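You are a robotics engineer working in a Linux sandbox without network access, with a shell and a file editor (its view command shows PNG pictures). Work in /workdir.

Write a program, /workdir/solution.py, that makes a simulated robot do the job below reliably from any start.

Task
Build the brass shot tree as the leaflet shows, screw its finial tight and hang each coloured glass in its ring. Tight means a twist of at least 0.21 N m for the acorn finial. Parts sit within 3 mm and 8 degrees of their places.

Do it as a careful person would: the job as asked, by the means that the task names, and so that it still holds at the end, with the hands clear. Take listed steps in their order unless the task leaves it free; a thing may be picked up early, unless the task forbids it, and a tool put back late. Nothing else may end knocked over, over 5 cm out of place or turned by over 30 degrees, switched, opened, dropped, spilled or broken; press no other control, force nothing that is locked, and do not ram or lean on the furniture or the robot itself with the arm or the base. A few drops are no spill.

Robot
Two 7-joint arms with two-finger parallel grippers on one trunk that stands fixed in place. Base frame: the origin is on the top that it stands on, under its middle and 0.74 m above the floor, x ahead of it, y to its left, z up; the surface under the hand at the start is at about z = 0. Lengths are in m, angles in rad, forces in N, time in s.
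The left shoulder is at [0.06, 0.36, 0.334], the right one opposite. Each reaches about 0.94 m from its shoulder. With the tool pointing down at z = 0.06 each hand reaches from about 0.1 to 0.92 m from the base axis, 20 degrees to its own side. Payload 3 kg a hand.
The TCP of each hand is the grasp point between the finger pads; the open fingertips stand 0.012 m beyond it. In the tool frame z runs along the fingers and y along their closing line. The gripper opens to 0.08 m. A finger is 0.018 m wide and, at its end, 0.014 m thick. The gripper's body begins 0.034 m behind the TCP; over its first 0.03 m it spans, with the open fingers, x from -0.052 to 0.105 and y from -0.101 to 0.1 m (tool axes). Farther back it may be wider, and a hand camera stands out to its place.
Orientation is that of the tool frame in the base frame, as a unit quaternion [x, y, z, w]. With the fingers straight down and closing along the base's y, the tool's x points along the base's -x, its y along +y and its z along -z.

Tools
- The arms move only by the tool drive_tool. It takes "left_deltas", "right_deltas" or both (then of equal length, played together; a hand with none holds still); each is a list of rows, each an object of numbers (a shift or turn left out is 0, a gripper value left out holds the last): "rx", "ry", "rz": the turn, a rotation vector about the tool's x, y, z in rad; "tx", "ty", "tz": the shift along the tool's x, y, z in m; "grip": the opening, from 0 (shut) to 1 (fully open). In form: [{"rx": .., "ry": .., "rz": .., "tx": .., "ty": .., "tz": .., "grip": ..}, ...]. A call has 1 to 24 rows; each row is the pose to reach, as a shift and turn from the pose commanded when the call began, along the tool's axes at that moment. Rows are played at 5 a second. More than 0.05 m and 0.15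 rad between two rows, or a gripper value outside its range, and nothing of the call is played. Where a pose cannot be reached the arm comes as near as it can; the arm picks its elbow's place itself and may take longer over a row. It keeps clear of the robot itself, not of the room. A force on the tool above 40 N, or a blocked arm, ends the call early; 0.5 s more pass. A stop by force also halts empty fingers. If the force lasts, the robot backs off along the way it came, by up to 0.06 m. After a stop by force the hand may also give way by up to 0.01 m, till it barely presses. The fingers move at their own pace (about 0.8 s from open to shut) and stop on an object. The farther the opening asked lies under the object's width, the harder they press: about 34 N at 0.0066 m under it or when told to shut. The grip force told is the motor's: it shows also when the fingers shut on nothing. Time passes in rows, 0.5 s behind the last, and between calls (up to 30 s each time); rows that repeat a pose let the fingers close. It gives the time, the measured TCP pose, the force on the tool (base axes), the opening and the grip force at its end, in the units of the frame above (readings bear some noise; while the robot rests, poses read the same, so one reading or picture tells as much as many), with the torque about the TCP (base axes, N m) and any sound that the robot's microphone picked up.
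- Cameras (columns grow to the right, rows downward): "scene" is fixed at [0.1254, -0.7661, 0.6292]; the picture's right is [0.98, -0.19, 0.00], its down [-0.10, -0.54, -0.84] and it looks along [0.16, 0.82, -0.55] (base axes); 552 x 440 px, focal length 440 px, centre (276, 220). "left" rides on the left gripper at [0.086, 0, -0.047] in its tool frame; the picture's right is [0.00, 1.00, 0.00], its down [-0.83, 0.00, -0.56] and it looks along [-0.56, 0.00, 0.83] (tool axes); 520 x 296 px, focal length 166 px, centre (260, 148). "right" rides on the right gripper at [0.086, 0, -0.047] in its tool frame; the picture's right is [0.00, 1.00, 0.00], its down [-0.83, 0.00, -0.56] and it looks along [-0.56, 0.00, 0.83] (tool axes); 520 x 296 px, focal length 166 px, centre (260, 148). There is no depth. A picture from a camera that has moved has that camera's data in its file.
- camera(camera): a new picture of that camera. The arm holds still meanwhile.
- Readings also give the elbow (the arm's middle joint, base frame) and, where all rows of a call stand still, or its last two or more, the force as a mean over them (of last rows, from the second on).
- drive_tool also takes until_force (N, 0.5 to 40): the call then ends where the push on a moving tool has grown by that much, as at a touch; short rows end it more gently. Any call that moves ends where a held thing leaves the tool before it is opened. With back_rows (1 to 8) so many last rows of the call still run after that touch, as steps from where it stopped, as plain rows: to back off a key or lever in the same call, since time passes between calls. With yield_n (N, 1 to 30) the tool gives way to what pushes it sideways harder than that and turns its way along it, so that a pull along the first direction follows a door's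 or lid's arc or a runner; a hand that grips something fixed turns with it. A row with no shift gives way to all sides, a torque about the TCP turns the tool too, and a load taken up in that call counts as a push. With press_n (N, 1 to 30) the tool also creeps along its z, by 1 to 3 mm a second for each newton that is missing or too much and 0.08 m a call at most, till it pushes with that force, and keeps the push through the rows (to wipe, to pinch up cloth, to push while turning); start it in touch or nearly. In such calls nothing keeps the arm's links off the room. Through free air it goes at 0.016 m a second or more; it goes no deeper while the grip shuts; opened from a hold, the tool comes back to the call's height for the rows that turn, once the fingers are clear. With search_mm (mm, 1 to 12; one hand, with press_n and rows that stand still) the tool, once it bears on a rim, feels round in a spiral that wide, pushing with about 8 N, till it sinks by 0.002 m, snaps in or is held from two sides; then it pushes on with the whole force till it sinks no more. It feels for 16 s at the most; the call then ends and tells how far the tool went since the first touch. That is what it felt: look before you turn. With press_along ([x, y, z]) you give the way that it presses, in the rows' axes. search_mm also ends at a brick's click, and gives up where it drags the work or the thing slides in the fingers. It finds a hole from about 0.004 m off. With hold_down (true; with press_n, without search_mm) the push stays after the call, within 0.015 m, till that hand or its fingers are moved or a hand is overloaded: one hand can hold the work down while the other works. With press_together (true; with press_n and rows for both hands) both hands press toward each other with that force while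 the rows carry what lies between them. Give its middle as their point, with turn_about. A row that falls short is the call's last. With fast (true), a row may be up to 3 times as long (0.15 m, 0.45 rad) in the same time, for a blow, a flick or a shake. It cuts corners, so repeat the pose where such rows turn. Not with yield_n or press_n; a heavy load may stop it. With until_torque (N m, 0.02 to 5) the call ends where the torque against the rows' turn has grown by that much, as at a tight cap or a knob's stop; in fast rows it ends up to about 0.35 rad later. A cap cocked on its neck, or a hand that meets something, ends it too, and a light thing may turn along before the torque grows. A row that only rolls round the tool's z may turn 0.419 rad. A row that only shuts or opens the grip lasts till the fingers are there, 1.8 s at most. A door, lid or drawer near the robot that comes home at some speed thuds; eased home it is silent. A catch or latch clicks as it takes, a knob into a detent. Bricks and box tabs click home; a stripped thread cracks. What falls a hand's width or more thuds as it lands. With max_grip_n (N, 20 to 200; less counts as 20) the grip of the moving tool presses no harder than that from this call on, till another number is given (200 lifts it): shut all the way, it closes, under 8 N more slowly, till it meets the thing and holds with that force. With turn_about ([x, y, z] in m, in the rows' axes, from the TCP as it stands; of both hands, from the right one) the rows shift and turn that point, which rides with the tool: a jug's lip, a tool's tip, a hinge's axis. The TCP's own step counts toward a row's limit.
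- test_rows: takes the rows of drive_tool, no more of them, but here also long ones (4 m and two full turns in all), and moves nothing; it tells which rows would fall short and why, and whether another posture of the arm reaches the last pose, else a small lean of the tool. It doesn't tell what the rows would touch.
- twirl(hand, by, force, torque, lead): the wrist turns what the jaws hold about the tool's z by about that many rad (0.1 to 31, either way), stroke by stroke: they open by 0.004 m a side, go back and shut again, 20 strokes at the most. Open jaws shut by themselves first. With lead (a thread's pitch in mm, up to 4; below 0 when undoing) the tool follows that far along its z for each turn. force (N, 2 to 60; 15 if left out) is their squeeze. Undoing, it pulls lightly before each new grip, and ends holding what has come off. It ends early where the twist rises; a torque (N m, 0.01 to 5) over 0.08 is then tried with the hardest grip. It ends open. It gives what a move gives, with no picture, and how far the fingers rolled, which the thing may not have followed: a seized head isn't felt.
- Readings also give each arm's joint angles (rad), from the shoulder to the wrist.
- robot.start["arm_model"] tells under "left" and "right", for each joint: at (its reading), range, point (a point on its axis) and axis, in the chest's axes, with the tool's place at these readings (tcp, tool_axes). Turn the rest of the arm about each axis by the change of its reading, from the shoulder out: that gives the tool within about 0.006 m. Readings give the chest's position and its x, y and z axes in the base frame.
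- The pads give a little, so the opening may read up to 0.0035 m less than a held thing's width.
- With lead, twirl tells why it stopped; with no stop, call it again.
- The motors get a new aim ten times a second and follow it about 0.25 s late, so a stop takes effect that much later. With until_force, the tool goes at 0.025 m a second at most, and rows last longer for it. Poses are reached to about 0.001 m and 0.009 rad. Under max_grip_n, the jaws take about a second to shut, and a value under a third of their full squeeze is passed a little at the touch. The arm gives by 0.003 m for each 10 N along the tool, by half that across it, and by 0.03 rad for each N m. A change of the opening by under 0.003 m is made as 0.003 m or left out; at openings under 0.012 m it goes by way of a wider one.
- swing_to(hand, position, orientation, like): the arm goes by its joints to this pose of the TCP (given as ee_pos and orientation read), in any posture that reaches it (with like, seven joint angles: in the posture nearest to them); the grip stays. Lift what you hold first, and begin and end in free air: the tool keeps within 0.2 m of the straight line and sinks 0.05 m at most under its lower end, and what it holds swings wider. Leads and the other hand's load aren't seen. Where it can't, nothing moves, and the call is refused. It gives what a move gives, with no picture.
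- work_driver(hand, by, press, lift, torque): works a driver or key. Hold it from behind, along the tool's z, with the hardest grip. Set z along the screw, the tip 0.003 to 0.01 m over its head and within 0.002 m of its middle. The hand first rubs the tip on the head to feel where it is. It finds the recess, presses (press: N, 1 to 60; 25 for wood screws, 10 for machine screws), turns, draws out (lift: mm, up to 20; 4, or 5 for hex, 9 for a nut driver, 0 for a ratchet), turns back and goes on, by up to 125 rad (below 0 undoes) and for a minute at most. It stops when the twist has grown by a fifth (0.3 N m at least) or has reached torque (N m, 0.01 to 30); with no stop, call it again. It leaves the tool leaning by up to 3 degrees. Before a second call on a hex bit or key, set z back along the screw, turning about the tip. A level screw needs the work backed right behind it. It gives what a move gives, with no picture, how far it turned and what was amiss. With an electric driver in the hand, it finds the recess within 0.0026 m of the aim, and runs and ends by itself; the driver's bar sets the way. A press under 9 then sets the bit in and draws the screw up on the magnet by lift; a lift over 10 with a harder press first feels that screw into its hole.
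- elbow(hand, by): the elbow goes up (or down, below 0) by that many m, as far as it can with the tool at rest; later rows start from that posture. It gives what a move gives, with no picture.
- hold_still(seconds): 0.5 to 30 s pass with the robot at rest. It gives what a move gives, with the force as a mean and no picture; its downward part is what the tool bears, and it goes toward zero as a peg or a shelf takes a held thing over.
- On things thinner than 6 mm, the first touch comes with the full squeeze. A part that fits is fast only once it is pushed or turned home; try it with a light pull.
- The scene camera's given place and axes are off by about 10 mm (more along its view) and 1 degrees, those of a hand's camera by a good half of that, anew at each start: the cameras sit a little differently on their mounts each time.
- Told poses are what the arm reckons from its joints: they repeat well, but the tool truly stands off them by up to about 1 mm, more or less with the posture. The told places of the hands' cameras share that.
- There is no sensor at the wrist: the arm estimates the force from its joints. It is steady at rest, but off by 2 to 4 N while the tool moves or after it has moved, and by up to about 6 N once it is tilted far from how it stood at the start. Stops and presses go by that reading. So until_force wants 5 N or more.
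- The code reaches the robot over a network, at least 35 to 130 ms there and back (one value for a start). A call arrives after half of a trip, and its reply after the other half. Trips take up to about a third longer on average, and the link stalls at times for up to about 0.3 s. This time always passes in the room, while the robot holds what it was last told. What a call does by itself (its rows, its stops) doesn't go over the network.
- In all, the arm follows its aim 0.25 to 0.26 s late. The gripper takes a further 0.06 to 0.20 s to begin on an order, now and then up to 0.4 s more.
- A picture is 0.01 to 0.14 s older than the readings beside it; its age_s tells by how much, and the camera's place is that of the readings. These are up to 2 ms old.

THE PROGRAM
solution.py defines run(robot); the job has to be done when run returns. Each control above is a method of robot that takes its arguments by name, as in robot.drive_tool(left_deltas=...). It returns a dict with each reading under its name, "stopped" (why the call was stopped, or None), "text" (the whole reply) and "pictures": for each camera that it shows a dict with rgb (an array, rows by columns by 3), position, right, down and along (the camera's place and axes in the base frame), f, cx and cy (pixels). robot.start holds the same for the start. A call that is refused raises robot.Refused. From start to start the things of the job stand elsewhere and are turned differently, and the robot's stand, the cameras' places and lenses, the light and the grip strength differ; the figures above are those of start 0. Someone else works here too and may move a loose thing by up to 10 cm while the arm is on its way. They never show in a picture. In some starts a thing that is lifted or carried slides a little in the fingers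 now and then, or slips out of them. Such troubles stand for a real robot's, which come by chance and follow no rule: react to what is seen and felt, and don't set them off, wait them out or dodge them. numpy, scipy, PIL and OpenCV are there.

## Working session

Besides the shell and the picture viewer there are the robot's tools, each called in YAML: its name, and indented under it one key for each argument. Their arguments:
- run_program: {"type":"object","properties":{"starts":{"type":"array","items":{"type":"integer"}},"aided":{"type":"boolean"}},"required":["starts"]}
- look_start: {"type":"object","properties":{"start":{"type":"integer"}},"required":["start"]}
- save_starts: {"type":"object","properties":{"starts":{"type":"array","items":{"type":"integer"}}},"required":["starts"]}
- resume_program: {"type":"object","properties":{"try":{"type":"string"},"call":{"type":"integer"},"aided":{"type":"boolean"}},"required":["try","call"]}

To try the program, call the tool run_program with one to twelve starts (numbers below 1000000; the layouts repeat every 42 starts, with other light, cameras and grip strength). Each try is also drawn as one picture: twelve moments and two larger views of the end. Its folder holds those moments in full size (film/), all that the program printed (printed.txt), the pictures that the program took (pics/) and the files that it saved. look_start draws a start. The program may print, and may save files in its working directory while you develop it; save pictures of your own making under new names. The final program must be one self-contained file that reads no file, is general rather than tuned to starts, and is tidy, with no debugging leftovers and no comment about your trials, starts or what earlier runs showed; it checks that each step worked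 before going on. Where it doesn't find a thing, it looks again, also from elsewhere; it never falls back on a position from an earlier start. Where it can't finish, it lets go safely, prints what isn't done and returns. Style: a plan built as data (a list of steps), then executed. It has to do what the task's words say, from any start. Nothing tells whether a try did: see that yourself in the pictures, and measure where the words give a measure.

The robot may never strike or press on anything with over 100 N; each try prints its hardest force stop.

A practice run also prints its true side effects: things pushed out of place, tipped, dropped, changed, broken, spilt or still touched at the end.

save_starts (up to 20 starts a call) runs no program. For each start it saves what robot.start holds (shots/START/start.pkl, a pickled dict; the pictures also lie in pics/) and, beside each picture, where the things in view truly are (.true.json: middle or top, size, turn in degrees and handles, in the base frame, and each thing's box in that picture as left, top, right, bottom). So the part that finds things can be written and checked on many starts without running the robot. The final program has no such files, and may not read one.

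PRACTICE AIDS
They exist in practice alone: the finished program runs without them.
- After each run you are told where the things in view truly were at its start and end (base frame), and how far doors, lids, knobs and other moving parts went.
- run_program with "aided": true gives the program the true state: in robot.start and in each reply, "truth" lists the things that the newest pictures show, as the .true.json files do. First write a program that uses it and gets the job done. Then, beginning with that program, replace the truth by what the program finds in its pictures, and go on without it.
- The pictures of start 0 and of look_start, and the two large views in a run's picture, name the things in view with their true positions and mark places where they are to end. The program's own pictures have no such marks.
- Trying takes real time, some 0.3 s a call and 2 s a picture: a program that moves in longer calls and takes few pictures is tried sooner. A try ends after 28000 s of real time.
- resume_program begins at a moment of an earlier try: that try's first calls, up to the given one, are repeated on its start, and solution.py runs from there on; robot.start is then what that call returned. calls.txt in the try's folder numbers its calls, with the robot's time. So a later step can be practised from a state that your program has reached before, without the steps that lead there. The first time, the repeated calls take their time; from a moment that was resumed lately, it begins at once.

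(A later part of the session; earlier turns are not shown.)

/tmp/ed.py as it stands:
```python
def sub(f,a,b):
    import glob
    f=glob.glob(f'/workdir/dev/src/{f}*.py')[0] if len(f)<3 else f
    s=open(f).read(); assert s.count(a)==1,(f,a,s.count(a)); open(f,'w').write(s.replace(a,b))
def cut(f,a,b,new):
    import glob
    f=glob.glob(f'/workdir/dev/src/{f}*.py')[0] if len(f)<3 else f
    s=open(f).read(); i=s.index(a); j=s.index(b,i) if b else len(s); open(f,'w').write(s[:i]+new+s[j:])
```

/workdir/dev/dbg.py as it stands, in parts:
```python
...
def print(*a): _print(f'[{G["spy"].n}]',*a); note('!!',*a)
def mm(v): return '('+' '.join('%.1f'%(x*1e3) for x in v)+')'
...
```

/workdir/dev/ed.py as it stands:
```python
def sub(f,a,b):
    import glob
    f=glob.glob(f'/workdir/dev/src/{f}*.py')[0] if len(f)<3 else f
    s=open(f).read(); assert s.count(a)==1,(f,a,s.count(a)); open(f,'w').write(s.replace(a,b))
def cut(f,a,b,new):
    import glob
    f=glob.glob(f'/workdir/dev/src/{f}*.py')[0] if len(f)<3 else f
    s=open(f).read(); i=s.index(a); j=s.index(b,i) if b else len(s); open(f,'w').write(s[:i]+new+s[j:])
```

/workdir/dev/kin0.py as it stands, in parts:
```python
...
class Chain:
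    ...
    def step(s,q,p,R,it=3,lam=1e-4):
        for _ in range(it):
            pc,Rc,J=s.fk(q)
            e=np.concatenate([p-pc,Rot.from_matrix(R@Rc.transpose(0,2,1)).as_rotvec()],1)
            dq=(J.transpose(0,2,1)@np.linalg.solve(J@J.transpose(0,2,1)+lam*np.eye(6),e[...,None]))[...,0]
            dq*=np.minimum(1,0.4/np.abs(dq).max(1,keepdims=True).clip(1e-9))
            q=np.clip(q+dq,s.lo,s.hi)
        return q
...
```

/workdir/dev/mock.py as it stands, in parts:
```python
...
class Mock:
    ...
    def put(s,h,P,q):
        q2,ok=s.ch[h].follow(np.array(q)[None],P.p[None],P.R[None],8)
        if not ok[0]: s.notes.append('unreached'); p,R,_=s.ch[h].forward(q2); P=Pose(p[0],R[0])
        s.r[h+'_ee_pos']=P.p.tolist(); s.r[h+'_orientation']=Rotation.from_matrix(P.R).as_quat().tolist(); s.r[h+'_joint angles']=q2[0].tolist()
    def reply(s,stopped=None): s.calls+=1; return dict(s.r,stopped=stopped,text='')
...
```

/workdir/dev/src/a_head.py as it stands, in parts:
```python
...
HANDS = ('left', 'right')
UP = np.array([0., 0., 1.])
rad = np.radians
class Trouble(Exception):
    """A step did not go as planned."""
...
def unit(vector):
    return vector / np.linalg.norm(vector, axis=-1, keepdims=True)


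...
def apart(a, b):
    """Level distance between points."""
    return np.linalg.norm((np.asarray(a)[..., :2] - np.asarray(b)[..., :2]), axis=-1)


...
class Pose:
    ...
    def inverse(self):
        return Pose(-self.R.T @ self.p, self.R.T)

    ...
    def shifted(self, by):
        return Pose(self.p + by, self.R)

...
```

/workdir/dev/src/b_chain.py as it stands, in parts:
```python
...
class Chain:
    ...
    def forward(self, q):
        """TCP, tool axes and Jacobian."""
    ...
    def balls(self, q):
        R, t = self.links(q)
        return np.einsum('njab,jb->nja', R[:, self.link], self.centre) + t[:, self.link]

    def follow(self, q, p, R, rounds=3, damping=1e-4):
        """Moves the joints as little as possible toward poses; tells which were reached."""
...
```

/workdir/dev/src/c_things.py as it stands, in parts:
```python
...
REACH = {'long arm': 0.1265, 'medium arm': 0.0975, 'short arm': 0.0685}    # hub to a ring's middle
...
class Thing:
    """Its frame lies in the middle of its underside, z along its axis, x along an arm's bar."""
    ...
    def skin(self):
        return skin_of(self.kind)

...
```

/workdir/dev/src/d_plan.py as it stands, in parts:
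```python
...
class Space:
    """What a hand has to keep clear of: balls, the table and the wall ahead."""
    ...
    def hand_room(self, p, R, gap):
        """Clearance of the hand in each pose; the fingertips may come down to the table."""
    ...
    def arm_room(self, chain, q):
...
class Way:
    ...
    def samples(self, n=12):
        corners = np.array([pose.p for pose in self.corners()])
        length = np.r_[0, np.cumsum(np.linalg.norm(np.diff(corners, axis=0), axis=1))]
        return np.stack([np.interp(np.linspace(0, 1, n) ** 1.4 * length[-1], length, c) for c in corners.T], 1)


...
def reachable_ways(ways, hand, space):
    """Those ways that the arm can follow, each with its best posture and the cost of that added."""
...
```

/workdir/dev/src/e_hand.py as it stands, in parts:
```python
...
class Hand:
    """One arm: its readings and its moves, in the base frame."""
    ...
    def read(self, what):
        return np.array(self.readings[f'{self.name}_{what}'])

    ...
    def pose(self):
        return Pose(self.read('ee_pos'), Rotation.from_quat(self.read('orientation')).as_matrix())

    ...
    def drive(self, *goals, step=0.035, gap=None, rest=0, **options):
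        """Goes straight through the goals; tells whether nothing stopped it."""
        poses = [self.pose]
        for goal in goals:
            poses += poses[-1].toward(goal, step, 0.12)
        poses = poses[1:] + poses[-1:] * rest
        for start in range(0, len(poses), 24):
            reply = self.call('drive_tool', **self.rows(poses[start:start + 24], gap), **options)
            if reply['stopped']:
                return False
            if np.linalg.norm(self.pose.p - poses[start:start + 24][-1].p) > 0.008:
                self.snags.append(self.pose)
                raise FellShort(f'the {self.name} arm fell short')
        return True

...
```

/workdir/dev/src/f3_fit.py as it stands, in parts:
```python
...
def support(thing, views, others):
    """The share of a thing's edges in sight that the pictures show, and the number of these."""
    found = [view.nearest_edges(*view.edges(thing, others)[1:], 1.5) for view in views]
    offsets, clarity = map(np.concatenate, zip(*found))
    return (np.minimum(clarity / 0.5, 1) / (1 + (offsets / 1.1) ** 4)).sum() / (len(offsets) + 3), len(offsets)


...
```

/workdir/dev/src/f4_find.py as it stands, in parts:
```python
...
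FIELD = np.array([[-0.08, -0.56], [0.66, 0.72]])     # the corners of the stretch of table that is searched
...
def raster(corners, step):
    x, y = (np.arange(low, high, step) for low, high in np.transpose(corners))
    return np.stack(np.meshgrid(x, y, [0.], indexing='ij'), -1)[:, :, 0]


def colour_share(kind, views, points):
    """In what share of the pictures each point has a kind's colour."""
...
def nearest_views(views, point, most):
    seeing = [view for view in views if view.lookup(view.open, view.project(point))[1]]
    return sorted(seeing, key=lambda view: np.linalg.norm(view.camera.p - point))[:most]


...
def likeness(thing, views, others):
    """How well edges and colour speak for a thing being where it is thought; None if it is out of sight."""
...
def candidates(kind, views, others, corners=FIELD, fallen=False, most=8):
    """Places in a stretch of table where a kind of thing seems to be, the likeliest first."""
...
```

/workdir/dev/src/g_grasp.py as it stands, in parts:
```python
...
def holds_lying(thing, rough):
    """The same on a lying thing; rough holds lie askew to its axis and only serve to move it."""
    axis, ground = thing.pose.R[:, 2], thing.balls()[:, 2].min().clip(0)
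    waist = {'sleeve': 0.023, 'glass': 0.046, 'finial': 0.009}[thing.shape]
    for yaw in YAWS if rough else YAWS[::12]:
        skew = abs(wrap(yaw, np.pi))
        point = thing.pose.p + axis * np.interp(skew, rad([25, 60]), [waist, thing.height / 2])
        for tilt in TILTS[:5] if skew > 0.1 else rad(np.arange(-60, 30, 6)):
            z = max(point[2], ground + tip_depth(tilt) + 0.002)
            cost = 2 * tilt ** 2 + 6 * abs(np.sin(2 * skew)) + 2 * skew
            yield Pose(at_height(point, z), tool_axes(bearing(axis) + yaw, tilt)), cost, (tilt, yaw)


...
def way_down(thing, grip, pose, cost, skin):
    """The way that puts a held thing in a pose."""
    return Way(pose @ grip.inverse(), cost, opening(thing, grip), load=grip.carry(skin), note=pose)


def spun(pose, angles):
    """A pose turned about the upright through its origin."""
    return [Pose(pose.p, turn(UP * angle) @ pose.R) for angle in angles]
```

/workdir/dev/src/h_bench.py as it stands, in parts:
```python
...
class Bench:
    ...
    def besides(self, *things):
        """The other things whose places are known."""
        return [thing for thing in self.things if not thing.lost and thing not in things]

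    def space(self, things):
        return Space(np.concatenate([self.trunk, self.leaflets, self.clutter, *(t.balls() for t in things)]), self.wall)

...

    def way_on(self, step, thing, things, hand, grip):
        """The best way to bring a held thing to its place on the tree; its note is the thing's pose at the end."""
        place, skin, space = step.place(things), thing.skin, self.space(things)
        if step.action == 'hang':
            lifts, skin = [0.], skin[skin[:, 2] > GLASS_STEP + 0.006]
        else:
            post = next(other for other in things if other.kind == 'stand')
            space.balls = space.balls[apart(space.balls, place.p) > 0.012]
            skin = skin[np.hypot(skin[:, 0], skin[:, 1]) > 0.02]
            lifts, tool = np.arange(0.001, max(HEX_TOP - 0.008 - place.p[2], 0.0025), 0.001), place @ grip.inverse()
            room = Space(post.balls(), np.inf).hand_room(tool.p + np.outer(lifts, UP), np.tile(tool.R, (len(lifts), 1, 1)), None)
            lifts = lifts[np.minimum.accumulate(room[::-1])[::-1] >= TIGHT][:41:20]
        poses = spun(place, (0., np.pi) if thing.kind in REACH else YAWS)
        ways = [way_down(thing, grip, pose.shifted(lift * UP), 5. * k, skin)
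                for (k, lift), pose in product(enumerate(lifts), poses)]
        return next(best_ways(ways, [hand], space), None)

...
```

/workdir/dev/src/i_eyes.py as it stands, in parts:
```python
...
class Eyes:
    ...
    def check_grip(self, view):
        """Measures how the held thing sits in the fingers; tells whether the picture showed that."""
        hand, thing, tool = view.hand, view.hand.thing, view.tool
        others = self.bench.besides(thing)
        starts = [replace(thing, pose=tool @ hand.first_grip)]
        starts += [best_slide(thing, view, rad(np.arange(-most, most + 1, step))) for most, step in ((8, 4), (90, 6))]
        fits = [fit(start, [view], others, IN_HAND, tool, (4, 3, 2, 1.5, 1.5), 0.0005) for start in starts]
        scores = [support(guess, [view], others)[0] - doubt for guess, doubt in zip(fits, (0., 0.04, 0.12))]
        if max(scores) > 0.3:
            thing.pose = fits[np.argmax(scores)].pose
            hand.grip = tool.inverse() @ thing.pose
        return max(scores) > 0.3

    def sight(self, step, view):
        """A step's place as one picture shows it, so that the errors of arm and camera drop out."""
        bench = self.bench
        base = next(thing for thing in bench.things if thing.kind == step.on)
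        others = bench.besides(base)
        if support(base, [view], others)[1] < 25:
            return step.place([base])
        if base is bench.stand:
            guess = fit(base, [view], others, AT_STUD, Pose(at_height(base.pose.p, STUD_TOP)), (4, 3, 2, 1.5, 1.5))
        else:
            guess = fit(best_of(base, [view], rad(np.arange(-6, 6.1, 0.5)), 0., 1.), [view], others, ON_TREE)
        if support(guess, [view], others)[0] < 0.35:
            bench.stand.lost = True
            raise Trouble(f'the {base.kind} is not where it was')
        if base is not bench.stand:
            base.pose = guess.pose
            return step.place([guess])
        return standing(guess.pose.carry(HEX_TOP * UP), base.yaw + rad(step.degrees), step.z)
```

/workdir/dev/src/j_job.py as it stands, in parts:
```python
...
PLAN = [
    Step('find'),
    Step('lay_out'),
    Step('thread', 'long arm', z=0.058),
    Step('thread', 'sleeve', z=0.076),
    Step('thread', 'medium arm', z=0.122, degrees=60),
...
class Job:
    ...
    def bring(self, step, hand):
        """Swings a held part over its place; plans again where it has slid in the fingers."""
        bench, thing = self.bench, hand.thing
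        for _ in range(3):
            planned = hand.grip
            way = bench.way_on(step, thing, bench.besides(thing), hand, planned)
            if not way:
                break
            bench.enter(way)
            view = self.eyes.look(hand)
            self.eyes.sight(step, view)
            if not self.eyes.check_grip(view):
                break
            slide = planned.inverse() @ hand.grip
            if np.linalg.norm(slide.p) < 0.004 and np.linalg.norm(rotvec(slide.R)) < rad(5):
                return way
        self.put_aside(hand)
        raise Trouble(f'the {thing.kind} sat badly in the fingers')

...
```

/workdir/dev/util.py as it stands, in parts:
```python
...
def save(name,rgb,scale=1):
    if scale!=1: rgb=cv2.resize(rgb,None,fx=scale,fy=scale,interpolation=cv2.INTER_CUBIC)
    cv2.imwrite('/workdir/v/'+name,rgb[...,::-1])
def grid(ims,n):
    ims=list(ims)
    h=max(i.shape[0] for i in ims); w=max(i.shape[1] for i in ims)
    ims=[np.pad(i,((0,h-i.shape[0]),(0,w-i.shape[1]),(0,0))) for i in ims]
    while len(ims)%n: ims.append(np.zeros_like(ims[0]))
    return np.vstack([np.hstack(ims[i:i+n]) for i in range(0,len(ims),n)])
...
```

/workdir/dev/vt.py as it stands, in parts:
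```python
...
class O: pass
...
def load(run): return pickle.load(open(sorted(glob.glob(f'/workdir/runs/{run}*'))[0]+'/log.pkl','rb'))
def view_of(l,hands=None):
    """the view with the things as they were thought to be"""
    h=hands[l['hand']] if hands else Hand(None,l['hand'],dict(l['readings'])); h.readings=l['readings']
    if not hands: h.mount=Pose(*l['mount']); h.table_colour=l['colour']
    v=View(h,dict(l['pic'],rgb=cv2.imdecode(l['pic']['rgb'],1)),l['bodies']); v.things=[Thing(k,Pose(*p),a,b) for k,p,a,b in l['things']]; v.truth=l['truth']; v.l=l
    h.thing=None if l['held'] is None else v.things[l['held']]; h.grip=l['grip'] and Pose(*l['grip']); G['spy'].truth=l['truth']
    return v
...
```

```bash
cd /workdir/dev && cat >> vt.py <<'E'
def full_bench(D,i):
    """Job with the bench as it was at picture i"""
    l=D['log'][i]; r=O(); r.start=dict(l['readings']); r.Refused=KeyError; job=Job(r); b=job.bench
    b.things=[Thing(k,Pose(*p),a,c) for k,p,a,c in l['things']]; b.stand=b.things[0]; b.leaflets,b.clutter,b.spots,b.wall=D['world']
    h=b.hands[HANDS.index(l['hand'])]
    if l['held'] is not None: h.thing=b.things[l['held']]; h.grip=h.first_grip=Pose(*l['grip'])
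    return job,b,h
E
cat > /tmp/w.py <<'E'
exec(open('/workdir/dev/vt.py').read())
D=load('034_start10'); step=PLAN[7]
for i in (75,76,83,87,102):
    job,b,h=full_bench(D,i); t=h.thing; things=b.besides(t); w=b.way_on(step,t,things,h,h.grip)
    print(i,mm(h.grip.p),h.grip.R[:,2].round(2),w and round(w.cost,1))
    place=step.place(things); sp=b.space(things); sp.balls=sp.balls[apart(sp.balls,place.p)>0.012]
    ways=[way_down(t,h.grip,p.shifted(0.001*UP),0,t.skin[:0]) for p in spun(place,rad(np.arange(0,360,5)))]
    room=[sp.hand_room(w.samples(),np.tile(w.goal.R,(12,1,1)),w.gap).min() for w in ways]
    print('  room',' '.join('%.0f'%(r*1e3) for r in room))
    R=reachable_ways([replace(w,note=k) for k,w in enumerate(ways)],h,sp); print('  reach',{w.note:round(w.cost) for w in R})
    tool=place@h.grip.inverse(); print('  post',Space(b.stand.balls(),np.inf).hand_room(tool.p[None]+0.001*UP,tool.R[None],None))
E
OMP_NUM_THREADS=1 python /tmp/w.py
```

```text
75 (9.1 0.0 1.7) [-1. -0. -0.] 9.4
  room -1 -1 -1 -1 -1 -1 -1 -1 -1 -1 -1 -0 2 6 6 6 6 6 1 -1 -1 -1 -1 -1 -1 -1 -1 -1 -1 -1 -1 -1 -1 -1 -1 -1 -1 -1 -1 -1 -1 -1 -1 -1 0 0 0 0 3 6 6 6 6 6 2 -1 -1 -1 -1 -1 -1 -1 -1 -1 -1 -1 -1 -1 -1 -1 -1 -1
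  reach {0: 2, 1: 2, 2: 2, 3: 2, 4: 2, 5: 2, 6: 2, 7: 2, 8: 3, 9: 3, 10: 3, 11: 4, 12: 5, 22: 12, 25: 10, 26: 10, 44: 3, 45: 3, 46: 3, 47: 3, 48: 3, 49: 3, 50: 3, 51: 2, 52: 8, 69: 4, 70: 1, 71: 1}
  post [0.025]
76 (2.5 0.4 4.5) [-1.   -0.02  0.05] None
  room -1 -1 -1 -1 -1 -1 -1 -1 -1 -1 -1 -1 -1 -1 -1 -1 -1 -1 -1 -1 -1 -1 -1 -1 -1 -1 -1 -1 -1 -1 -1 -1 -1 -1 -1 -1 -1 -1 -1 -1 -1 -1 -1 -1 -1 -1 -1 -1 -1 -1 -1 -1 -1 -1 -1 -1 -1 -1 -1 -1 -1 -1 -1 -1 -1 -1 -1 -1 -1 -1 -1 -1
  reach {0: 2, 1: 2, 2: 2, 3: 2, 4: 2, 5: 2, 6: 2, 7: 2, 8: 3, 9: 3, 10: 4, 11: 5, 12: 6, 26: 10, 44: 3, 45: 3, 46: 3, 47: 3, 48: 3, 49: 3, 50: 3, 51: 7, 69: 7, 70: 1, 71: 1}
  post [0.025]
83 (8.1 0.0 1.1) [-1. -0.  0.] None
  room -1 -1 -1 -1 -1 -1 -1 -1 -1 -1 -1 -1 2 5 5 5 5 5 1 -1 -1 -1 -1 -1 -1 -1 -1 -1 -1 -1 -1 -1 -1 -1 -1 -1 -1 -1 -1 -1 -1 -1 -1 -1 -1 -1 -1 -1 2 5 5 5 5 5 2 -1 -1 -1 -1 -1 -1 -1 -1 -1 -1 -1 -1 -1 -1 -1 -1 -1
  reach {0: 2, 1: 2, 2: 2, 3: 2, 4: 2, 5: 2, 6: 2, 7: 2, 8: 3, 9: 3, 10: 3, 11: 4, 12: 6, 25: 10, 26: 11, 44: 3, 45: 3, 46: 3, 47: 3, 48: 3, 49: 3, 50: 3, 51: 3, 69: 5, 70: 1, 71: 1}
  post [0.025]
87 (7.9 -0.0 1.5) [-0.99  0.   -0.11] 9.5
  room -1 -1 -1 -1 -1 -1 -1 -1 1 5 5 5 6 6 6 6 6 5 2 -1 -1 -1 -1 -1 -1 -1 -1 -1 -1 -1 -1 -1 -1 -1 -1 -1 -1 -1 -1 -1 -1 -1 -1 -1 1 5 5 6 6 6 6 6 5 5 3 -1 -1 -1 -1 -1 -1 -1 -1 -1 -1 -1 -1 -1 -1 -1 -1 -1
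  reach {0: 1, 1: 2, 2: 2, 3: 2, 4: 2, 5: 2, 6: 2, 7: 2, 8: 3, 9: 3, 10: 3, 11: 3, 12: 4, 13: 11, 22: 12, 23: 9, 24: 8, 25: 7, 44: 3, 45: 3, 46: 2, 47: 2, 48: 2, 49: 2, 50: 2, 51: 2, 52: 2, 53: 7, 69: 2, 70: 1, 71: 1}
  post [0.025]
102 (7.9 -0.0 2.9) [-0.98  0.   -0.21] 9.7
  room -1 -1 -1 -1 -1 -1 -1 -1 3 5 5 5 5 5 5 5 5 5 5 3 2 2 2 2 2 2 2 2 2 -1 -1 -1 -1 -1 -1 -1 -1 -1 -1 -1 -1 -1 -1 -1 2 5 5 5 5 5 5 5 5 5 5 5 3 3 3 3 3 3 3 3 3 -1 -1 -1 -1 -1 -1 -1
  reach {0: 1, 1: 1, 2: 2, 3: 2, 4: 2, 5: 2, 6: 2, 7: 2, 8: 3, 9: 3, 10: 3, 11: 3, 12: 4, 13: 10, 22: 16, 23: 12, 24: 10, 25: 11, 44: 3, 45: 2, 46: 2, 47: 2, 48: 2, 49: 2, 50: 2, 51: 2, 52: 2, 53: 2, 54: 5, 68: 6, 69: 1, 70: 1, 71: 1}
  post [0.025]
```

```bash
cd /workdir/runs && grep -h -E "leant|blocked" 03*/log.txt | cut -c1-520 | head -8; echo; cat 03*/log.txt | grep -E "^    \[" | sed -E 's/^.* t[0-9.]+ ?(6.0|7.0|8.0)? ?//' | grep -v "pic " | sed -E 's/[0-9.-]+/N/g' | cut -c1-150 | sort | uniq -c | sort -rn | head -40
```

```text
    [300] drive l [0.3931, -0.0608, 0.086] F[-1.3, 0.5, 1.2] g0.0468 t832.6 6.0 the left forearm leant on something, up to 25 N stopped in row 12 (left hand): the force on the tool changed by as much as was asked; the commanded pose now lies on the row's line, as far along as the tool got
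    [301] drive l [0.3931, -0.0609, 0.0859] F[-1.4, 0.5, 1.3] g0.0468 t833.8 7.0 the left forearm leant on something, up to 44 N hardest press of base, trunk or arm so far: 43 N stops so far: 1 stopped in row 2 (left hand): the arm was blocked (forearm on something outside); the commanded pose is now the measured one
    [302] drive l [0.3936, -0.0611, 0.1206] F[-0.7, 0.0, -0.9] g0.0468 t835.2  the left forearm leant on something, up to 6 N hardest press of base, trunk or arm so far: 43 N stops so far: 1
    [308] drive l [0.3919, -0.0616, 0.0872] F[-1.2, -0.2, -0.6] g0.0464 t842.6 6.0 the left forearm leant on something, up to 46 N hardest press of base, trunk or arm so far: 45 N stops so far: 2 stopped in row 13 (left hand): the arm was blocked (forearm on something outside); the commanded pose is now the measured one
    [309] drive l [0.3917, -0.0613, 0.0867] F[-1.6, -0.1, -0.3] g0.0464 t843.8 7.0 the left forearm leant on something, up to 36 N hardest press of base, trunk or arm so far: 45 N stops so far: 3 stopped in row 3 (left hand): the arm was blocked (forearm on something outside); the commanded pose is now the measured one
    [310] drive l [0.3908, -0.0612, 0.1212] F[-0.2, -0.7, -0.9] g0.0464 t845.2  the left forearm leant on something, up to 7 N hardest press of base, trunk or arm so far: 45 N stops so far: 3
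    [354] drive l [0.3925, -0.0614, 0.1018] F[-0.2, 0.7, -0.7] g0.0464 t886.3 6.0 the left forearm leant on something, up to 42 N hardest press of base, trunk or arm so far: 45 N stops so far: 4 stopped in row 9 (left hand): the arm was blocked (forearm on something outside); the commanded pose is now the measured one
    [355] drive l [0.3928, -0.0618, 0.102] F[-0.5, 1.1, -0.6] g0.0464 t887.4 7.0 the left forearm leant on something, up to 49 N hardest press of base, trunk or arm so far: 45 N stops so far: 5 stopped in row 3 (left hand): the arm was blocked (forearm on something outside); the commanded pose is now the measured one

   2550 
    244 hardest press of base, trunk or arm so far: N N stops so far: N
    116 stopped in row N (right hand): the force on the tool changed by as much as was asked; the commanded pose now lies on the row's line, as far along as t
     56 stopped in row N (left hand): the force on the tool changed by as much as was asked; the commanded pose now lies on the row's line, as far along as th
     14 fingers rolled: N strokes: N
     11 right hand out of reach, approached as far as the arm can: row N (row N: the arm would meet the other arm; short by N m and N rad)
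     10 hardest press of base, trunk or arm so far: N N stops so far: N stopped in row N (left hand): the force on the tool changed by as much as was asked; t
      6 heard: thud
      6 fingers rolled: N strokes: N stopped: the twist at the wrist rose to the torque asked for
      5 the left forearm leant on something, up to N N hardest press of base, trunk or arm so far: N N stops so far: N stopped in row N (left hand): the arm w
      3 the left forearm leant on something, up to N N hardest press of base, trunk or arm so far: N N stops so far: N
      1 the left forearm leant on something, up to N N stopped in row N (left hand): the force on the tool changed by as much as was asked; the commanded pose
      1 heard: thud stopped in row N (left hand): the held thing left the tool; the commanded pose is now the measured one
      1 heard: thud hardest press of base, trunk or arm so far: N N stops so far: N stopped in row N (left hand): the held thing left the tool; the commanded 
```

```bash
cd /workdir/dev && cat > /tmp/w.py <<'E'
exec(open('/workdir/dev/vt.py').read())
dev=[];rooms=[]
for run in ('033_start0','034_start3/','034_start10','034_start17','034_start31'):
    D=pickle.load(open(f'/workdir/runs/{run}/log.pkl','rb')); L=D['log']; job,b,h=full_bench(D,20)
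    for i in range(15,len(L)):
        l,k=L[i],L[i-1]; h=b.hands[HANDS.index(l['hand'])]; ch=h.chain
        q1=np.array(l['readings'][h.name+'_joint angles'])[None]; q0=np.array(k['readings'][h.name+'_joint angles'])[None]
        th=[Thing(a,Pose(*p),c,d) for n,(a,p,c,d) in enumerate(l['things']) if not d and n!=l['held']]
        sp=b.space(th); r=sp.arm_room(ch,q1)[0]
        if r<0.012: rooms.append((run[4:],i,h.name[0],round(r*1e3)))
        if k['hand']!=l['hand']: continue
        p0,R0,_=ch.forward(q0); p1,R1,_=ch.forward(q1)
        if p0[0,2]>0.33 and p1[0,2]<0.3 and apart(p0,p1)[0]<0.015:
            q=q0
            for s in np.linspace(0,1,13)[1:]: q,ok=ch.follow(q,p0+(p1-p0)*s,R1)
            d=np.linalg.norm(ch.balls(q)-ch.balls(q1),axis=2)[0]; dev.append((d[3],d[7],p0[0,2]-p1[0,2]))
dev=np.array(dev); print(len(dev),'elbow',np.percentile(dev[:,0],[50,80,95,100]),'forearm',np.percentile(dev[:,1],[50,80,95,100])); print(rooms)
E
OMP_NUM_THREADS=1 python /tmp/w.py
```

```text
Traceback (most recent call last):
  File "/tmp/w.py", line 4, in <module>
    D=pickle.load(open(f'/workdir/runs/{run}/log.pkl','rb')); L=D['log']; job,b,h=full_bench(D,20)
                                                                                  ~~~~~~~~~~^^^^^^
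  File "<string>", line 51, in full_bench
IndexError: list index out of range
```

```bash
cd /workdir/dev && sed -i 's/full_bench(D,20)/full_bench(D,len(L)-1)/' /tmp/w.py && sed -i 's/        if r<0.012/        if th and r<0.012/' /tmp/w.py && OMP_NUM_THREADS=1 python /tmp/w.py
```

```text
80 elbow [0.    0.001 0.004 0.023] forearm [0.    0.001 0.002 0.015]
[('start0', 19, 'l', 10), ('start0', 20, 'l', -2), ('start0', 34, 'r', 10), ('start0', 43, 'l', -5), ('start3/', 56, 'l', -2), ('start3/', 73, 'l', 11), ('start10', 22, 'l', -23), ('start10', 23, 'l', -7), ('start10', 30, 'l', 9), ('start10', 31, 'l', -12), ('start17', 86, 'l', 12), ('start17', 89, 'l', -6), ('start17', 90, 'l', -8), ('start17', 91, 'l', -13), ('start17', 92, 'l', -20), ('start31', 52, 'l', -1)]
```

```bash
cd /workdir/dev && cat > /tmp/w.py <<'E'
exec(open('/workdir/dev/vt.py').read())
for run,ii in (('033_start0',(20,43)),('034_start3/',(56,)),('034_start10',(22,23,31)),('034_start17',(89,91,92)),('034_start31',(52,))):
    D=pickle.load(open(f'/workdir/runs/{run}/log.pkl','rb'))
    for i in ii:
        job,b,h=full_bench(D,i); ch=h.chain; c=ch.balls(h.read('joint angles')[None])[0]
        groups={'trunk':b.trunk,'leaf':b.leaflets,'clutter':b.clutter,**{t.kind+str(n):t.balls() for n,t in enumerate(b.besides(h.thing))}}
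        out=[]
        for g,B in groups.items():
            if not len(B): continue
            d=np.linalg.norm(c[1:,None]-B[:,:3],axis=2)-B[:,3]-ch.radius[1:,None]; a,k=np.unravel_index(d.argmin(),d.shape)
            if d.min()<0.005: out.append(f'{g} ball{a+1} {d.min()*1e3:.0f} at {mm(B[k])}')
        print(run,i,mm(h.pose.p),out,'wall',round(b.wall-(c[:,0]+ch.radius).max(),3))
E
OMP_NUM_THREADS=1 python /tmp/w.py
```

```text
033_start0 20 (131.1 -99.8 43.0) ['trunk ball9 -2 at (-31.7 0.0 233.3 24.0)'] wall 0.508
033_start0 43 (291.1 -274.9 84.1) ['trunk ball9 -5 at (59.8 -359.8 333.9 155.0)'] wall 0.389
034_start3/ 56 (453.9 19.8 49.9) ['finial12 ball9 -2 at (288.1 1.0 234.4 1.0)'] wall 0.227
034_start10 22 (335.9 -333.1 113.1) ['trunk ball9 -23 at (59.9 -359.9 334.1 155.0)'] wall 0.284
034_start10 23 (335.7 -331.5 43.3) ['trunk ball9 -7 at (59.9 -359.9 334.1 155.0)'] wall 0.285
034_start10 31 (276.7 -333.0 17.4) ['trunk ball9 -12 at (59.9 -359.9 334.1 155.0)'] wall 0.337
034_start17 89 (239.9 48.2 188.7) ['trunk ball7 -6 at (59.9 359.9 333.9 155.0)'] wall 0.481
034_start17 91 (154.4 -223.7 119.0) ['trunk ball9 -13 at (59.9 -360.1 333.9 155.0)'] wall 0.46
034_start17 92 (154.8 -223.1 49.3) ['trunk ball9 -20 at (59.9 -360.1 333.9 155.0)'] wall 0.458
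034_start31 52 (406.0 433.5 87.1) ['trunk ball7 -1 at (59.9 360.1 334.0 155.0)'] wall 0.33
```

```bash
cd /workdir/dev && python - <<'E'
from ed import *
cut('i',"        scores = [support(guess, [view], others)[0] - doubt","    def sight(",'''        scores = [support(guess, [view], others)[0] - doubt for guess, doubt in zip(fits, (0., 0.07, 0.15))]
        best = np.argmax(scores)
        if scores[best] < 0.3:
            return False
        thing.pose = fits[best].pose
        if best and thing.kind not in REACH:      # one picture tells little of how far off a small thing is
            ray = unit(tool.p - view.camera.p)
            thing.pose = thing.pose.shifted(0.6 * ray * (ray @ (tool.p - (thing.pose @ hand.first_grip.inverse()).p)))
        hand.grip = tool.inverse() @ thing.pose
        return True

''')
sub('g',"'finial': 0.009}","'finial': 0.011}")
sub('e','''            if reply['stopped']:
                return False
''','''            if 'blocked' in (reply['stopped'] or '') or ('leant on' in reply['text'] and self.pose.p[2] < height):
                self.snags.append(self.pose)
                raise Trouble(f'the {self.name} arm met something')
            if reply['stopped']:
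                return False
''')
sub('e','''        poses = [self.pose]
        for goal''','''        poses, height = [self.pose], self.pose.p[2]
        for goal''')
sub('h','''    def way_on(self, step, thing, things, hand, grip):
        """The best way to bring a held thing to its place on the tree; its note is the thing's pose at the end."""
        place, skin, space = step.place(things), thing.skin, self.space(things)
''','''    def way_on(self, step, thing, things, hand, grip, give=0.):
        """The best way to bring a held thing to its place on the tree; its note is the thing's pose at the end.

        With give, the hand may come so much nearer to things than usual."""
        place, skin, space = step.place(things), thing.skin, self.space(things)
        space.balls[:, 3] -= give
''')
sub('j','''            way = bench.way_on(step, thing, bench.besides(thing), hand, planned)
            if not way:
''','''            ways = (bench.way_on(step, thing, bench.besides(thing), hand, planned, give) for give in (0., 0.003))
            way = next(filter(None, ways), None)
            if not way:
''')
E
cd ../runs; grep -n -E "!!" 034_start17/log.txt 034_start3/log.txt 034_start31/log.txt| cut -c1-210; grep -n "found" 034_start17/log.txt | cut -c1-120
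```

```text
034_start17/log.txt:49:!! find the parts: the stand was not seen clearly
034_start17/log.txt:98:!! pick_out long arm False like 0.07 from (327.1 3.8 8.9) to (327.1 3.8 8.9) upright ERR (-62.9 -110.2 -0.1) yaw 1.0 tilt 0/0
034_start17/log.txt:109:!! pick_out long arm True like 0.73 from (327.1 3.8 8.9) to (390.5 112.8 8.9) upright ERR (0.5 -1.2 -0.1) yaw -0.3 tilt 0/0
034_start17/log.txt:110:!! pick_out medium arm False like 0.07 from (327.1 3.8 8.9) to (327.1 3.8 8.9) upright ERR (-26.9 -192.2 -0.1) yaw -1.0 tilt 0/0
034_start17/log.txt:120:!! pick_out medium arm True like 0.56 from (327.1 3.8 8.9) to (354.8 195.4 8.9) upright ERR (0.8 -0.6 -0.1) yaw 0.3 tilt 0/0
034_start17/log.txt:317:!! aside finial
034_start17/log.txt:452:!! hang the green glass: the green glass is not seen in its place
034_start17/log.txt:572:!! hang the orange glass: the orange glass sat badly in the fingers
034_start17/log.txt:706:!! The tree is built, its finial is tight and the six glasses hang in their rings.
034_start3/log.txt:66:!! aside sleeve
034_start3/log.txt:99:!! aside finial
034_start3/log.txt:418:!! hang the green glass: it stopped at a height of 0.0369
034_start3/log.txt:429:!! hang the green glass: it stopped at a height of 0.0376
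034_start3/log.txt:454:!! hang the green glass: it stopped at a height of 0.0351
034_start3/log.txt:469:!! hang the green glass: it stopped at a height of 0.0591
034_start3/log.txt:484:!! hang the green glass: it stopped at a height of 0.0584
034_start3/log.txt:499:!! hang the green glass: it stopped at a height of 0.0501
034_start3/log.txt:514:!! hang the green glass: it stopped at a height of 0.0593
034_start3/log.txt:516:!! hang the green glass: the green glass does not go on
034_start3/log.txt:543:!! hang the green glass: the green glass sat badly in the fingers
034_start3/log.txt:732:!! hang the blue glass: the blue glass is not where it was
034_start3/log.txt:741:!! pick_out blue glass True like 0.78 from (460.2 -261.5 29.0) to (367.3 -243.0 29.0) upright ERR (0.3 1.0 -0.0) tilt 0/0
034_start3/log.txt:761:!! hang the blue glass: the blue glass slipped out of the left hand
034_start3/log.txt:772:!! pick_out blue glass False like 0.04 from (367.4 -242.7 209.9) to (367.4 -242.7 209.9) upright ERR (95.4 0.3 187.9) tilt 0/79
034_start3/log.txt:793:!! pick_out blue glass False like 0.03 from (367.4 -242.7 209.9) to (367.4 -242.7 209.9) upright ERR (95.4 0.3 187.9) tilt 0/79
034_start3/log.txt:816:!! pick_out blue glass True like 0.48 from (367.4 -242.7 209.9) to (272.3 -243.1 21.7) lying ERR (0.3 -0.1 -0.3) tilt 86/79
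034_start3/log.txt:859:!! hang the blue glass: the blue glass is not seen in its place
034_start3/log.txt:893:!! The tree is built, its finial is tight and the six glasses hang in their rings.
034_start31/log.txt:65:!! aside finial
034_start31/log.txt:66:!! aside blue glass
034_start31/log.txt:322:!! set_on the finial: the finial slipped out of the left hand
034_start31/log.txt:331:!! pick_out finial True like 0.69 from (405.2 400.3 203.1) to (407.1 422.4 12.7) lying ERR (0.1 0.4 0.7) tilt 102/103
034_start31/log.txt:653:!! The tree is built, its finial is tight and the six glasses hang in their rings.
121:  found stand (327.1 3.8 108.0) ERR (0.1 -0.2 0.0) yaw -1.2 tilt 0/0
122:  found green glass (452.2 -95.0 29.0) ERR (-0.8 -0.0 0.0) tilt 0/0
123:  found green glass (187.9 -51.9 29.0) ERR (0.9 0.1 0.0) tilt 0/0
124:  found orange glass (248.8 -250.2 29.0) ERR (-0.2 -0.2 0.0) tilt 0/0
125:  found orange glass (154.2 -223.0 29.0) ERR (0.2 0.0 0.0) tilt 0/0
126:  found blue glass (355.4 -218.3 29.0) ERR (-0.6 -0.3 0.0) tilt 0/0
127:  found blue glass (442.2 -274.3 29.0) ERR (-0.8 -0.3 0.0) tilt 0/0
128:  found sleeve (166.4 41.5 23.0) ERR (0.4 -0.5 0.0) tilt 0/0
129:  found sleeve (398.9 347.6 23.0) ERR (-0.1 -0.4 0.0) tilt 0/0
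130:  found long arm (390.5 112.8 8.9) ERR (0.5 -1.2 -0.1) yaw -0.3 tilt 0/0
131:  found medium arm (354.8 195.4 8.9) ERR (0.8 -0.6 -0.1) yaw 0.3 tilt 0/0
132:  found short arm (303.9 273.2 8.9) ERR (-0.1 -0.8 -0.1) yaw 0.2 tilt 0/0
133:  found finial (116.5 79.1 12.7) ERR (0.5 0.1 0.7) tilt 102/101
```

```bash
cd /workdir/dev && cat > /tmp/w.py <<'E'
exec(open('/workdir/dev/vt.py').read())
D=load('034_start17'); L=D['log']
print([(i,l['hand'][0],mm(l['mount'][0])) for i,l in enumerate(L[:36]) if i in (0,8,11,14,18,22,25,28,31,34)])
hands={h:Hand(None,h,dict(L[0]['readings'])) for h in HANDS}
for h in hands: 
    l=next(l for l in L[36:] if l['hand']==h); hands[h].mount=Pose(*l['mount']); hands[h].table_colour=l['colour']
V=[view_of(l,hands) for l in L[14:28]]
T=[Thing(k,Pose(*p),a,b) for k,p,a,b in L[34]['things']]
others=[t for t in T if t.kind not in REACH and t.kind!='finial']
for kind in ('long arm','medium arm'):
    print(kind,[(round(s,2),mm(t.middle),round(np.degrees(t.yaw))) for s,t in candidates(kind,V,others)])
places=raster(FIELD,0.003); sh=np.mean([colour_share('long arm',V,places+z*UP) for z in np.array([0.15,0.5,0.85])*0.0178],0)
g=ndimage.gaussian_filter(sh,0.0139/0.006)
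for t in T:
    if t.kind in REACH:
        k=apart(places,t.middle)<0.006; near=nearest_views(V,t.middle,6); print(t.kind,np.degrees(t.yaw),g[k].max(),likeness(t,near,[o for o in T if o is not t]))
save(grid([v.rgb.astype(np.uint8)[::-1,::-1] for v in V[:8]]+[cv2.resize(np.dstack([g*400]*3).clip(0,255).astype(np.uint8)[::-1,::-1],(520,296))],3))
E
OMP_NUM_THREADS=1 python /tmp/w.py; cat util.py | head -30
```

```text
[(0, 'r', '(0.0 0.0 0.0)'), (8, 'l', '(3.4 5.4 -0.8)'), (11, 'r', '(-5.5 0.4 1.9)'), (14, 'r', '(-5.9 -0.2 2.4)'), (18, 'l', '(6.1 5.0 -0.7)'), (22, 'l', '(3.8 4.1 -0.9)'), (25, 'r', '(-5.2 1.0 2.3)'), (28, 'l', '(2.7 4.0 -0.4)'), (31, 'r', '(-3.3 1.7 1.7)'), (34, 'l', '(2.7 4.0 -0.4)')]
long arm [(np.float64(0.65), '(389.4 113.3 8.9)', 179), (np.float64(0.26), '(303.1 273.5 8.9)', 165), (np.float64(0.19), '(115.4 90.9 8.9)', 92), (np.float64(0.16), '(322.0 -441.6 8.9)', 109), (np.float64(0.15), '(289.0 202.4 8.9)', 167), (np.float64(0.15), '(215.2 -405.7 8.9)', 94), (np.float64(0.11), '(270.8 278.1 8.9)', 155), (np.float64(0.09), '(472.0 123.3 8.9)', 11)]
medium arm [(np.float64(0.37), '(303.4 274.4 8.9)', 61), (np.float64(0.27), '(274.4 277.8 8.9)', -1), (np.float64(0.21), '(292.5 204.7 8.9)', 71), (np.float64(0.19), '(322.5 -437.4 8.9)', 84), (np.float64(0.18), '(389.6 113.3 8.9)', 164), (np.float64(0.17), '(467.3 118.8 8.9)', 16), (np.float64(0.16), '(115.0 91.8 8.9)', 102), (np.float64(0.16), '(208.7 -404.5 8.9)', 73)]
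long arm 178.73654273766178 0.4136691263213733 0.609944911335515
medium arm 1.3215388101009138 0.34692022746777673 0.5461138404742791
short arm 3.2169562735909008 0.6165751224729992 0.8299876783546659
import pickle, json, numpy as np, cv2
def load(s): return pickle.load(open(f'/workdir/shots/{s}/start.pkl','rb'))
def truth(s):
    out=[]
    for c in ('scene','left','right'):
        for t in json.load(open(f'/workdir/shots/{s}/pics/000_{c}.true.json'))['things']:
            if not any(o['name']==t['name'] and o['centre']==t['centre'] for o in out): out.append(t)
    return out
def save(name,rgb,scale=1):
    if scale!=1: rgb=cv2.resize(rgb,None,fx=scale,fy=scale,interpolation=cv2.INTER_CUBIC)
    cv2.imwrite('/workdir/v/'+name,rgb[...,::-1])
def grid(ims,n):
    ims=list(ims)
    h=max(i.shape[0] for i in ims); w=max(i.shape[1] for i in ims)
    ims=[np.pad(i,((0,h-i.shape[0]),(0,w-i.shape[1]),(0,0))) for i in ims]
    while len(ims)%n: ims.append(np.zeros_like(ims[0]))
    return np.vstack([np.hstack(ims[i:i+n]) for i in range(0,len(ims),n)])
from scipy.spatial.transform import Rotation as Rot
def camof(p,x=None):
    R=np.column_stack([p['right'],p['down'],p['along']]); U,_,V=np.linalg.svd(R); R=U@V; C=np.array(p['position'])
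    if x is not None: x=np.array(x); C=C+R@x[:3]; R=R@Rot.from_rotvec(x[3:6]).as_matrix()
    return C,R
def proj(p,X,x=None):
    C,R=camof(p,x); q=(np.asarray(X)-C)@R
    return np.stack([p['cx']+p['f']*q[...,0]/q[...,2],p['cy']+p['f']*q[...,1]/q[...,2]],-1)
def rect(p,O,ex,ey,w,h,res,x=None,gridmm=5,gain=1.0):
    u=np.arange(w[0],w[1],res); v=np.arange(h[1],h[0],-res)
    X=np.array(O)+u[None,:,None]*np.array(ex)+v[:,None,None]*np.array(ey)
    q=(proj(p,X,x)-0.5).astype(np.float32)
    im=cv2.remap(p['rgb'],q[...,0],q[...,1],cv2.INTER_CUBIC); im=np.clip(im*gain,0,255).astype(np.uint8)Traceback (most recent call last):
  File "/tmp/w.py", line 17, in <module>
    save(grid([v.rgb.astype(np.uint8)[::-1,::-1] for v in V[:8]]+[cv2.resize(np.dstack([g*400]*3).clip(0,255).astype(np.uint8)[::-1,::-1],(520,296))],3))
    ~~~~^^^^^^^^^^^^^^^^^^^^^^^^^^^^^^^^^^^^^^^^^^^^^^^^^^^^^^^^^^^^^^^^^^^^^^^^^^^^^^^^^^^^^^^^^^^^^^^^^^^^^^^^^^^^^^^^^^^^^^^^^^^^^^^^^^^^^^^^^^^^^^^^^
TypeError: save() missing 1 required positional argument: 'rgb'
```

```bash
cd /workdir/dev && sed -i "s/^save(grid/print([(mm(p),round(float(g[apart(places,p)<0.001].max()),2)) for p in peaks(g,places,4,0.17,30)]); save('a.png',grid/" /tmp/w.py && OMP_NUM_THREADS=1 python /tmp/w.py | tail -1
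```

```text
[('(316.0 -434.0 0.0)', 0.83), ('(115.0 88.0 0.0)', 0.66), ('(217.0 -395.0 0.0)', 0.64), ('(301.0 277.0 0.0)', 0.62), ('(325.0 7.0 0.0)', 0.59), ('(484.0 109.0 0.0)', 0.51), ('(286.0 190.0 0.0)', 0.45), ('(265.0 265.0 0.0)', 0.42), ('(385.0 109.0 0.0)', 0.42), ('(424.0 190.0 0.0)', 0.42), ('(346.0 271.0 0.0)', 0.36), ('(355.0 196.0 0.0)', 0.35), ('(445.0 -95.0 0.0)', 0.35), ('(466.0 193.0 0.0)', 0.33), ('(241.0 199.0 0.0)', 0.31), ('(208.0 -482.0 0.0)', 0.3), ('(526.0 124.0 0.0)', 0.3), ('(193.0 -47.0 0.0)', 0.3), ('(220.0 274.0 0.0)', 0.3), ('(532.0 103.0 0.0)', 0.3), ('(247.0 118.0 0.0)', 0.29), ('(289.0 112.0 0.0)', 0.27), ('(391.0 271.0 0.0)', 0.25), ('(400.0 346.0 0.0)', 0.24), ('(136.0 565.0 0.0)', 0.23), ('(130.0 628.0 0.0)', 0.21), ('(172.0 43.0 0.0)', 0.19), ('(376.0 637.0 0.0)', 0.17)]
```

View /workdir/v/a.png

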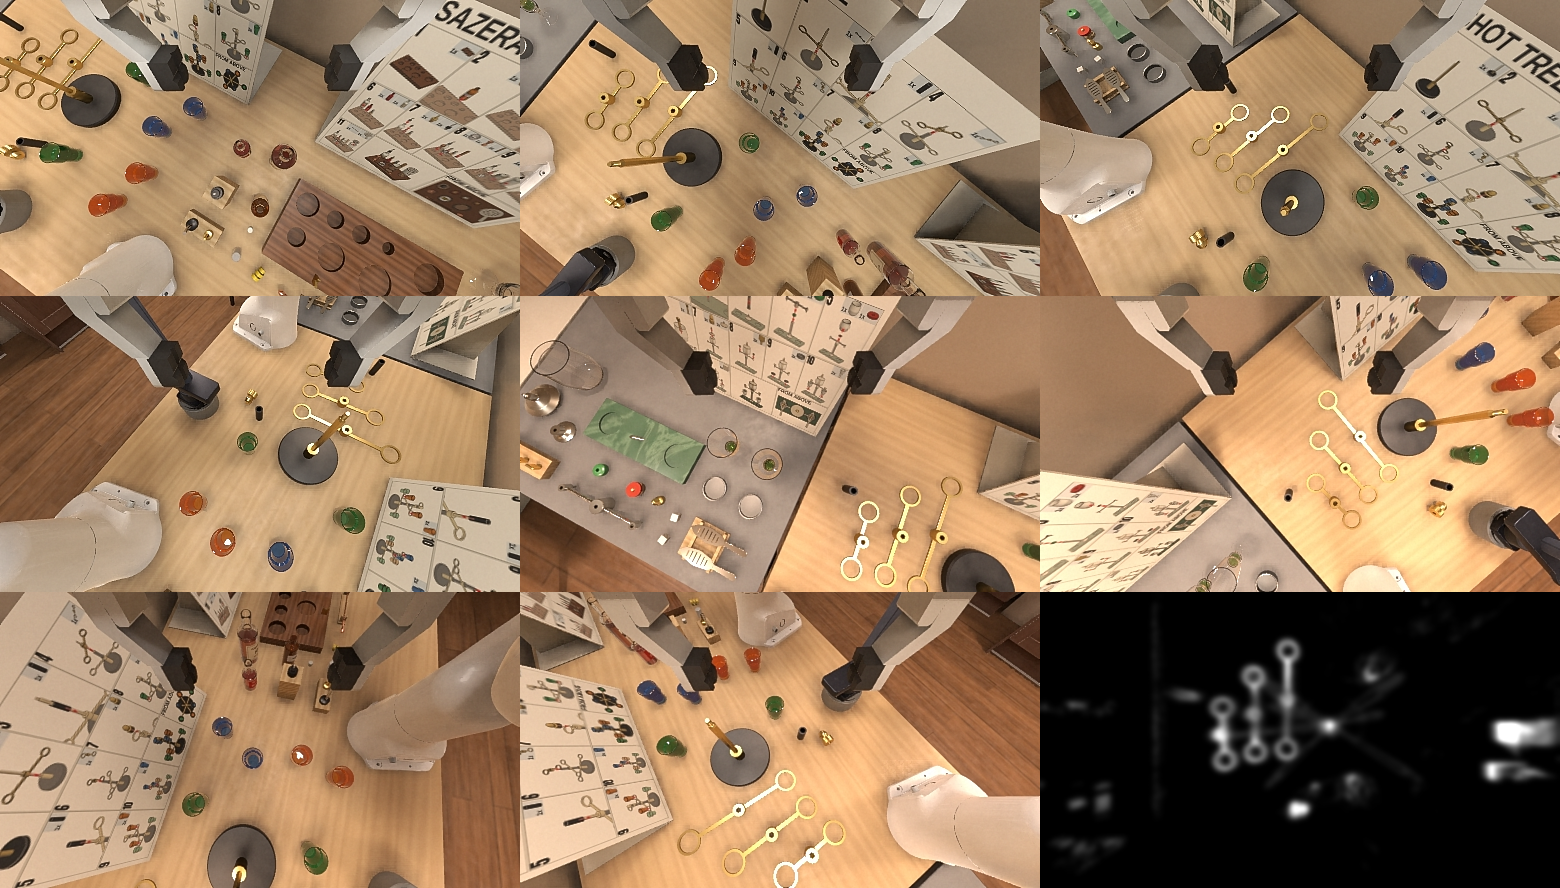

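```bash
cd /workdir/runs; sed -n 440,464p 034_start17/log.txt | cut -c1-150; echo; sed -n 850,870p 034_start3/log.txt | cut -c1-150; echo; grep -h -A0 "confirm.*glass" 03[34]*/log.txt | awk '{print $6}' | sort -n | head -12 | tr '\n' ' '
```

```text
    [331] pic 76 left
  sight long arm sup 0.89/118 shift (-0.3 0.3 -0.0) ERR (1.0 -0.1 0.4) yaw 0.2 tilt 0/0
  grip green glass True sup 0.75/82 slide (1.2 -0.1 -1.2) [ 0.1  0.4 -0.8] ERR (-0.4 -1.2 -0.9) tilt 1/0
    [332] drive l [0.3237, 0.1316, 0.124] F[0.2, 0.2, 1.0] g0.0473 t721.9 
    [333] drive l [0.3235, 0.1316, 0.1238] F[0.3, 0.3, 1.0] g0.0473 t722.8 
    [334] drive l [0.323, 0.131, 0.1146] F[0.1, 1.3, 1.5] g0.0473 t724.0 6.0
    [335] drive l [0.323, 0.1308, 0.0829] F[-2.4, -3.9, 1.4] g0.0473 t727.6 6.0 stopped in row 13 (left hand): the force on the tool changed by as muc
    [336] drive l [0.323, 0.1308, 0.0825] F[-3.8, -3.9, 1.7] g0.0473 t728.4 7.0
    [337] drive l [0.323, 0.1308, 0.0824] F[0.1, 0.5, 1.2] g0.0663 t729.9 
    [338] drive l [0.3244, 0.1322, 0.1277] F[0.1, 0.6, 0.9] g0.0663 t731.4 
    [339] pic 77 left
  confirm green glass False like 0.37 shift (0.0 0.0 0.0) ERR (0.4 -0.6 6.9) tilt 0/0
!! hang the green glass: the green glass is not seen in its place
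    [340] drive l [0.3241, 0.1326, 0.35] F[0.5, -0.4, 0.1] g0.0663 t733.6 
    [341] swing l [0.321, -0.0523, 0.3497] F[0.4, -0.4, 1.3] g0.0663 t736.5 
    [342] drive l [0.3208, -0.0524, 0.3501] F[0.3, -0.9, 1.3] g0.08 t737.5 
    [343] pic 78 left
    [344] swing l [0.45, 0.1642, 0.3499] F[0.4, -1.1, 1.6] g0.08 t739.3 
    [345] pic 79 left
    [346] swing l [0.2309, 0.1114, 0.3499] F[0.3, -0.2, 1.4] g0.08 t741.3 
    [347] pic 80 left
  confirm green glass True like 0.80 shift (-0.1 0.1 -8.3) ERR (0.3 -0.4 -1.4) tilt 0/0
STEP hang the green glass call 347 cpu 75
  GRASP green glass left (452.2 -95.0 49.0) yaw -105 tilt -24 cost 9.2 out 0
    [348] swing l [0.4518, -0.0954, 0.3495] F[-0.6, -0.6, 2.6] g0.08 t746.1 

  grip blue glass True sup 0.59/43 slide (6.8 -0.2 -0.1) [ 0.1 -1.2 -0.6] ERR (0.2 -0.8 0.3) tilt 1/5
    [615] drive l [0.282, -0.0721, 0.2496] F[0.8, -1.6, 0.0] g0.0464 t1273.9  hardest press of base, trunk or arm so far: 45 N stops so far: 5
    [616] drive l [0.2834, -0.0742, 0.2494] F[0.1, -1.2, -0.3] g0.0464 t1274.7  hardest press of base, trunk or arm so far: 45 N stops so far: 5
    [617] drive l [0.2825, -0.0724, 0.2399] F[0.2, -1.1, -0.1] g0.0464 t1275.9 6.0 hardest press of base, trunk or arm so far: 45 N stops so far: 5
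    [618] drive l [0.2822, -0.0728, 0.2083] F[0.4, -0.3, 0.2] g0.0464 t1279.1 6.0 hardest press of base, trunk or arm so far: 45 N stops so far: 5
    [619] drive l [0.2823, -0.0727, 0.2083] F[0.5, -0.2, 1.1] g0.0663 t1280.1  hardest press of base, trunk or arm so far: 45 N stops so far: 5
    [620] drive l [0.2826, -0.0734, 0.253] F[0.1, 0.3, -1.7] g0.0663 t1281.5  hardest press of base, trunk or arm so far: 45 N stops so far: 5
    [621] pic 136 left
  confirm blue glass False like 0.36 shift (0.0 0.0 0.0) ERR (0.2 -0.6 6.0) tilt 0/0
!! hang the blue glass: the blue glass is not seen in its place
    [622] drive l [0.2822, -0.0737, 0.3503] F[-0.9, -1.3, -0.5] g0.0663 t1282.8  hardest press of base, trunk or arm so far: 45 N stops so far: 5
    [623] swing l [0.4949, 0.2554, 0.3708] F[0.1, -0.2, -0.2] g0.0663 t1285.4  hardest press of base, trunk or arm so far: 45 N stops so far: 5
    [624] swing l [0.26, 0.7402, 0.4042] F[0.2, -1.1, -0.1] g0.0663 t1287.9  hardest press of base, trunk or arm so far: 45 N stops so far: 5
    [625] swing r [0.455, -0.3342, 0.3838] F[-1.0, -1.3, -0.2] g0.0796 t1290.0  hardest press of base, trunk or arm so far: 45 N stops so far: 5
    [626] swing r [0.1854, -0.0167, 0.3501] F[-0.1, -2.1, -0.9] g0.0796 t1292.1  hardest press of base, trunk or arm so far: 45 N stops so far: 5
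    [627] pic 137 right
    [628] swing r [0.4048, -0.1534, 0.3505] F[-0.8, -1.8, -0.6] g0.0796 t1294.1  hardest press of base, trunk or arm so far: 45 N stops so far: 5
    [629] pic 138 right
    [630] swing r [0.316, 0.0956, 0.3504] F[-1.3, -0.9, 0.1] g0.0796 t1296.5  hardest press of base, trunk or arm so far: 45 N stops so far: 5
    [631] pic 139 right
  confirm blue glass True like 0.81 shift (0.2 0.9 -6.5) ERR (0.4 0.3 -0.6) tilt 0/0

            
```

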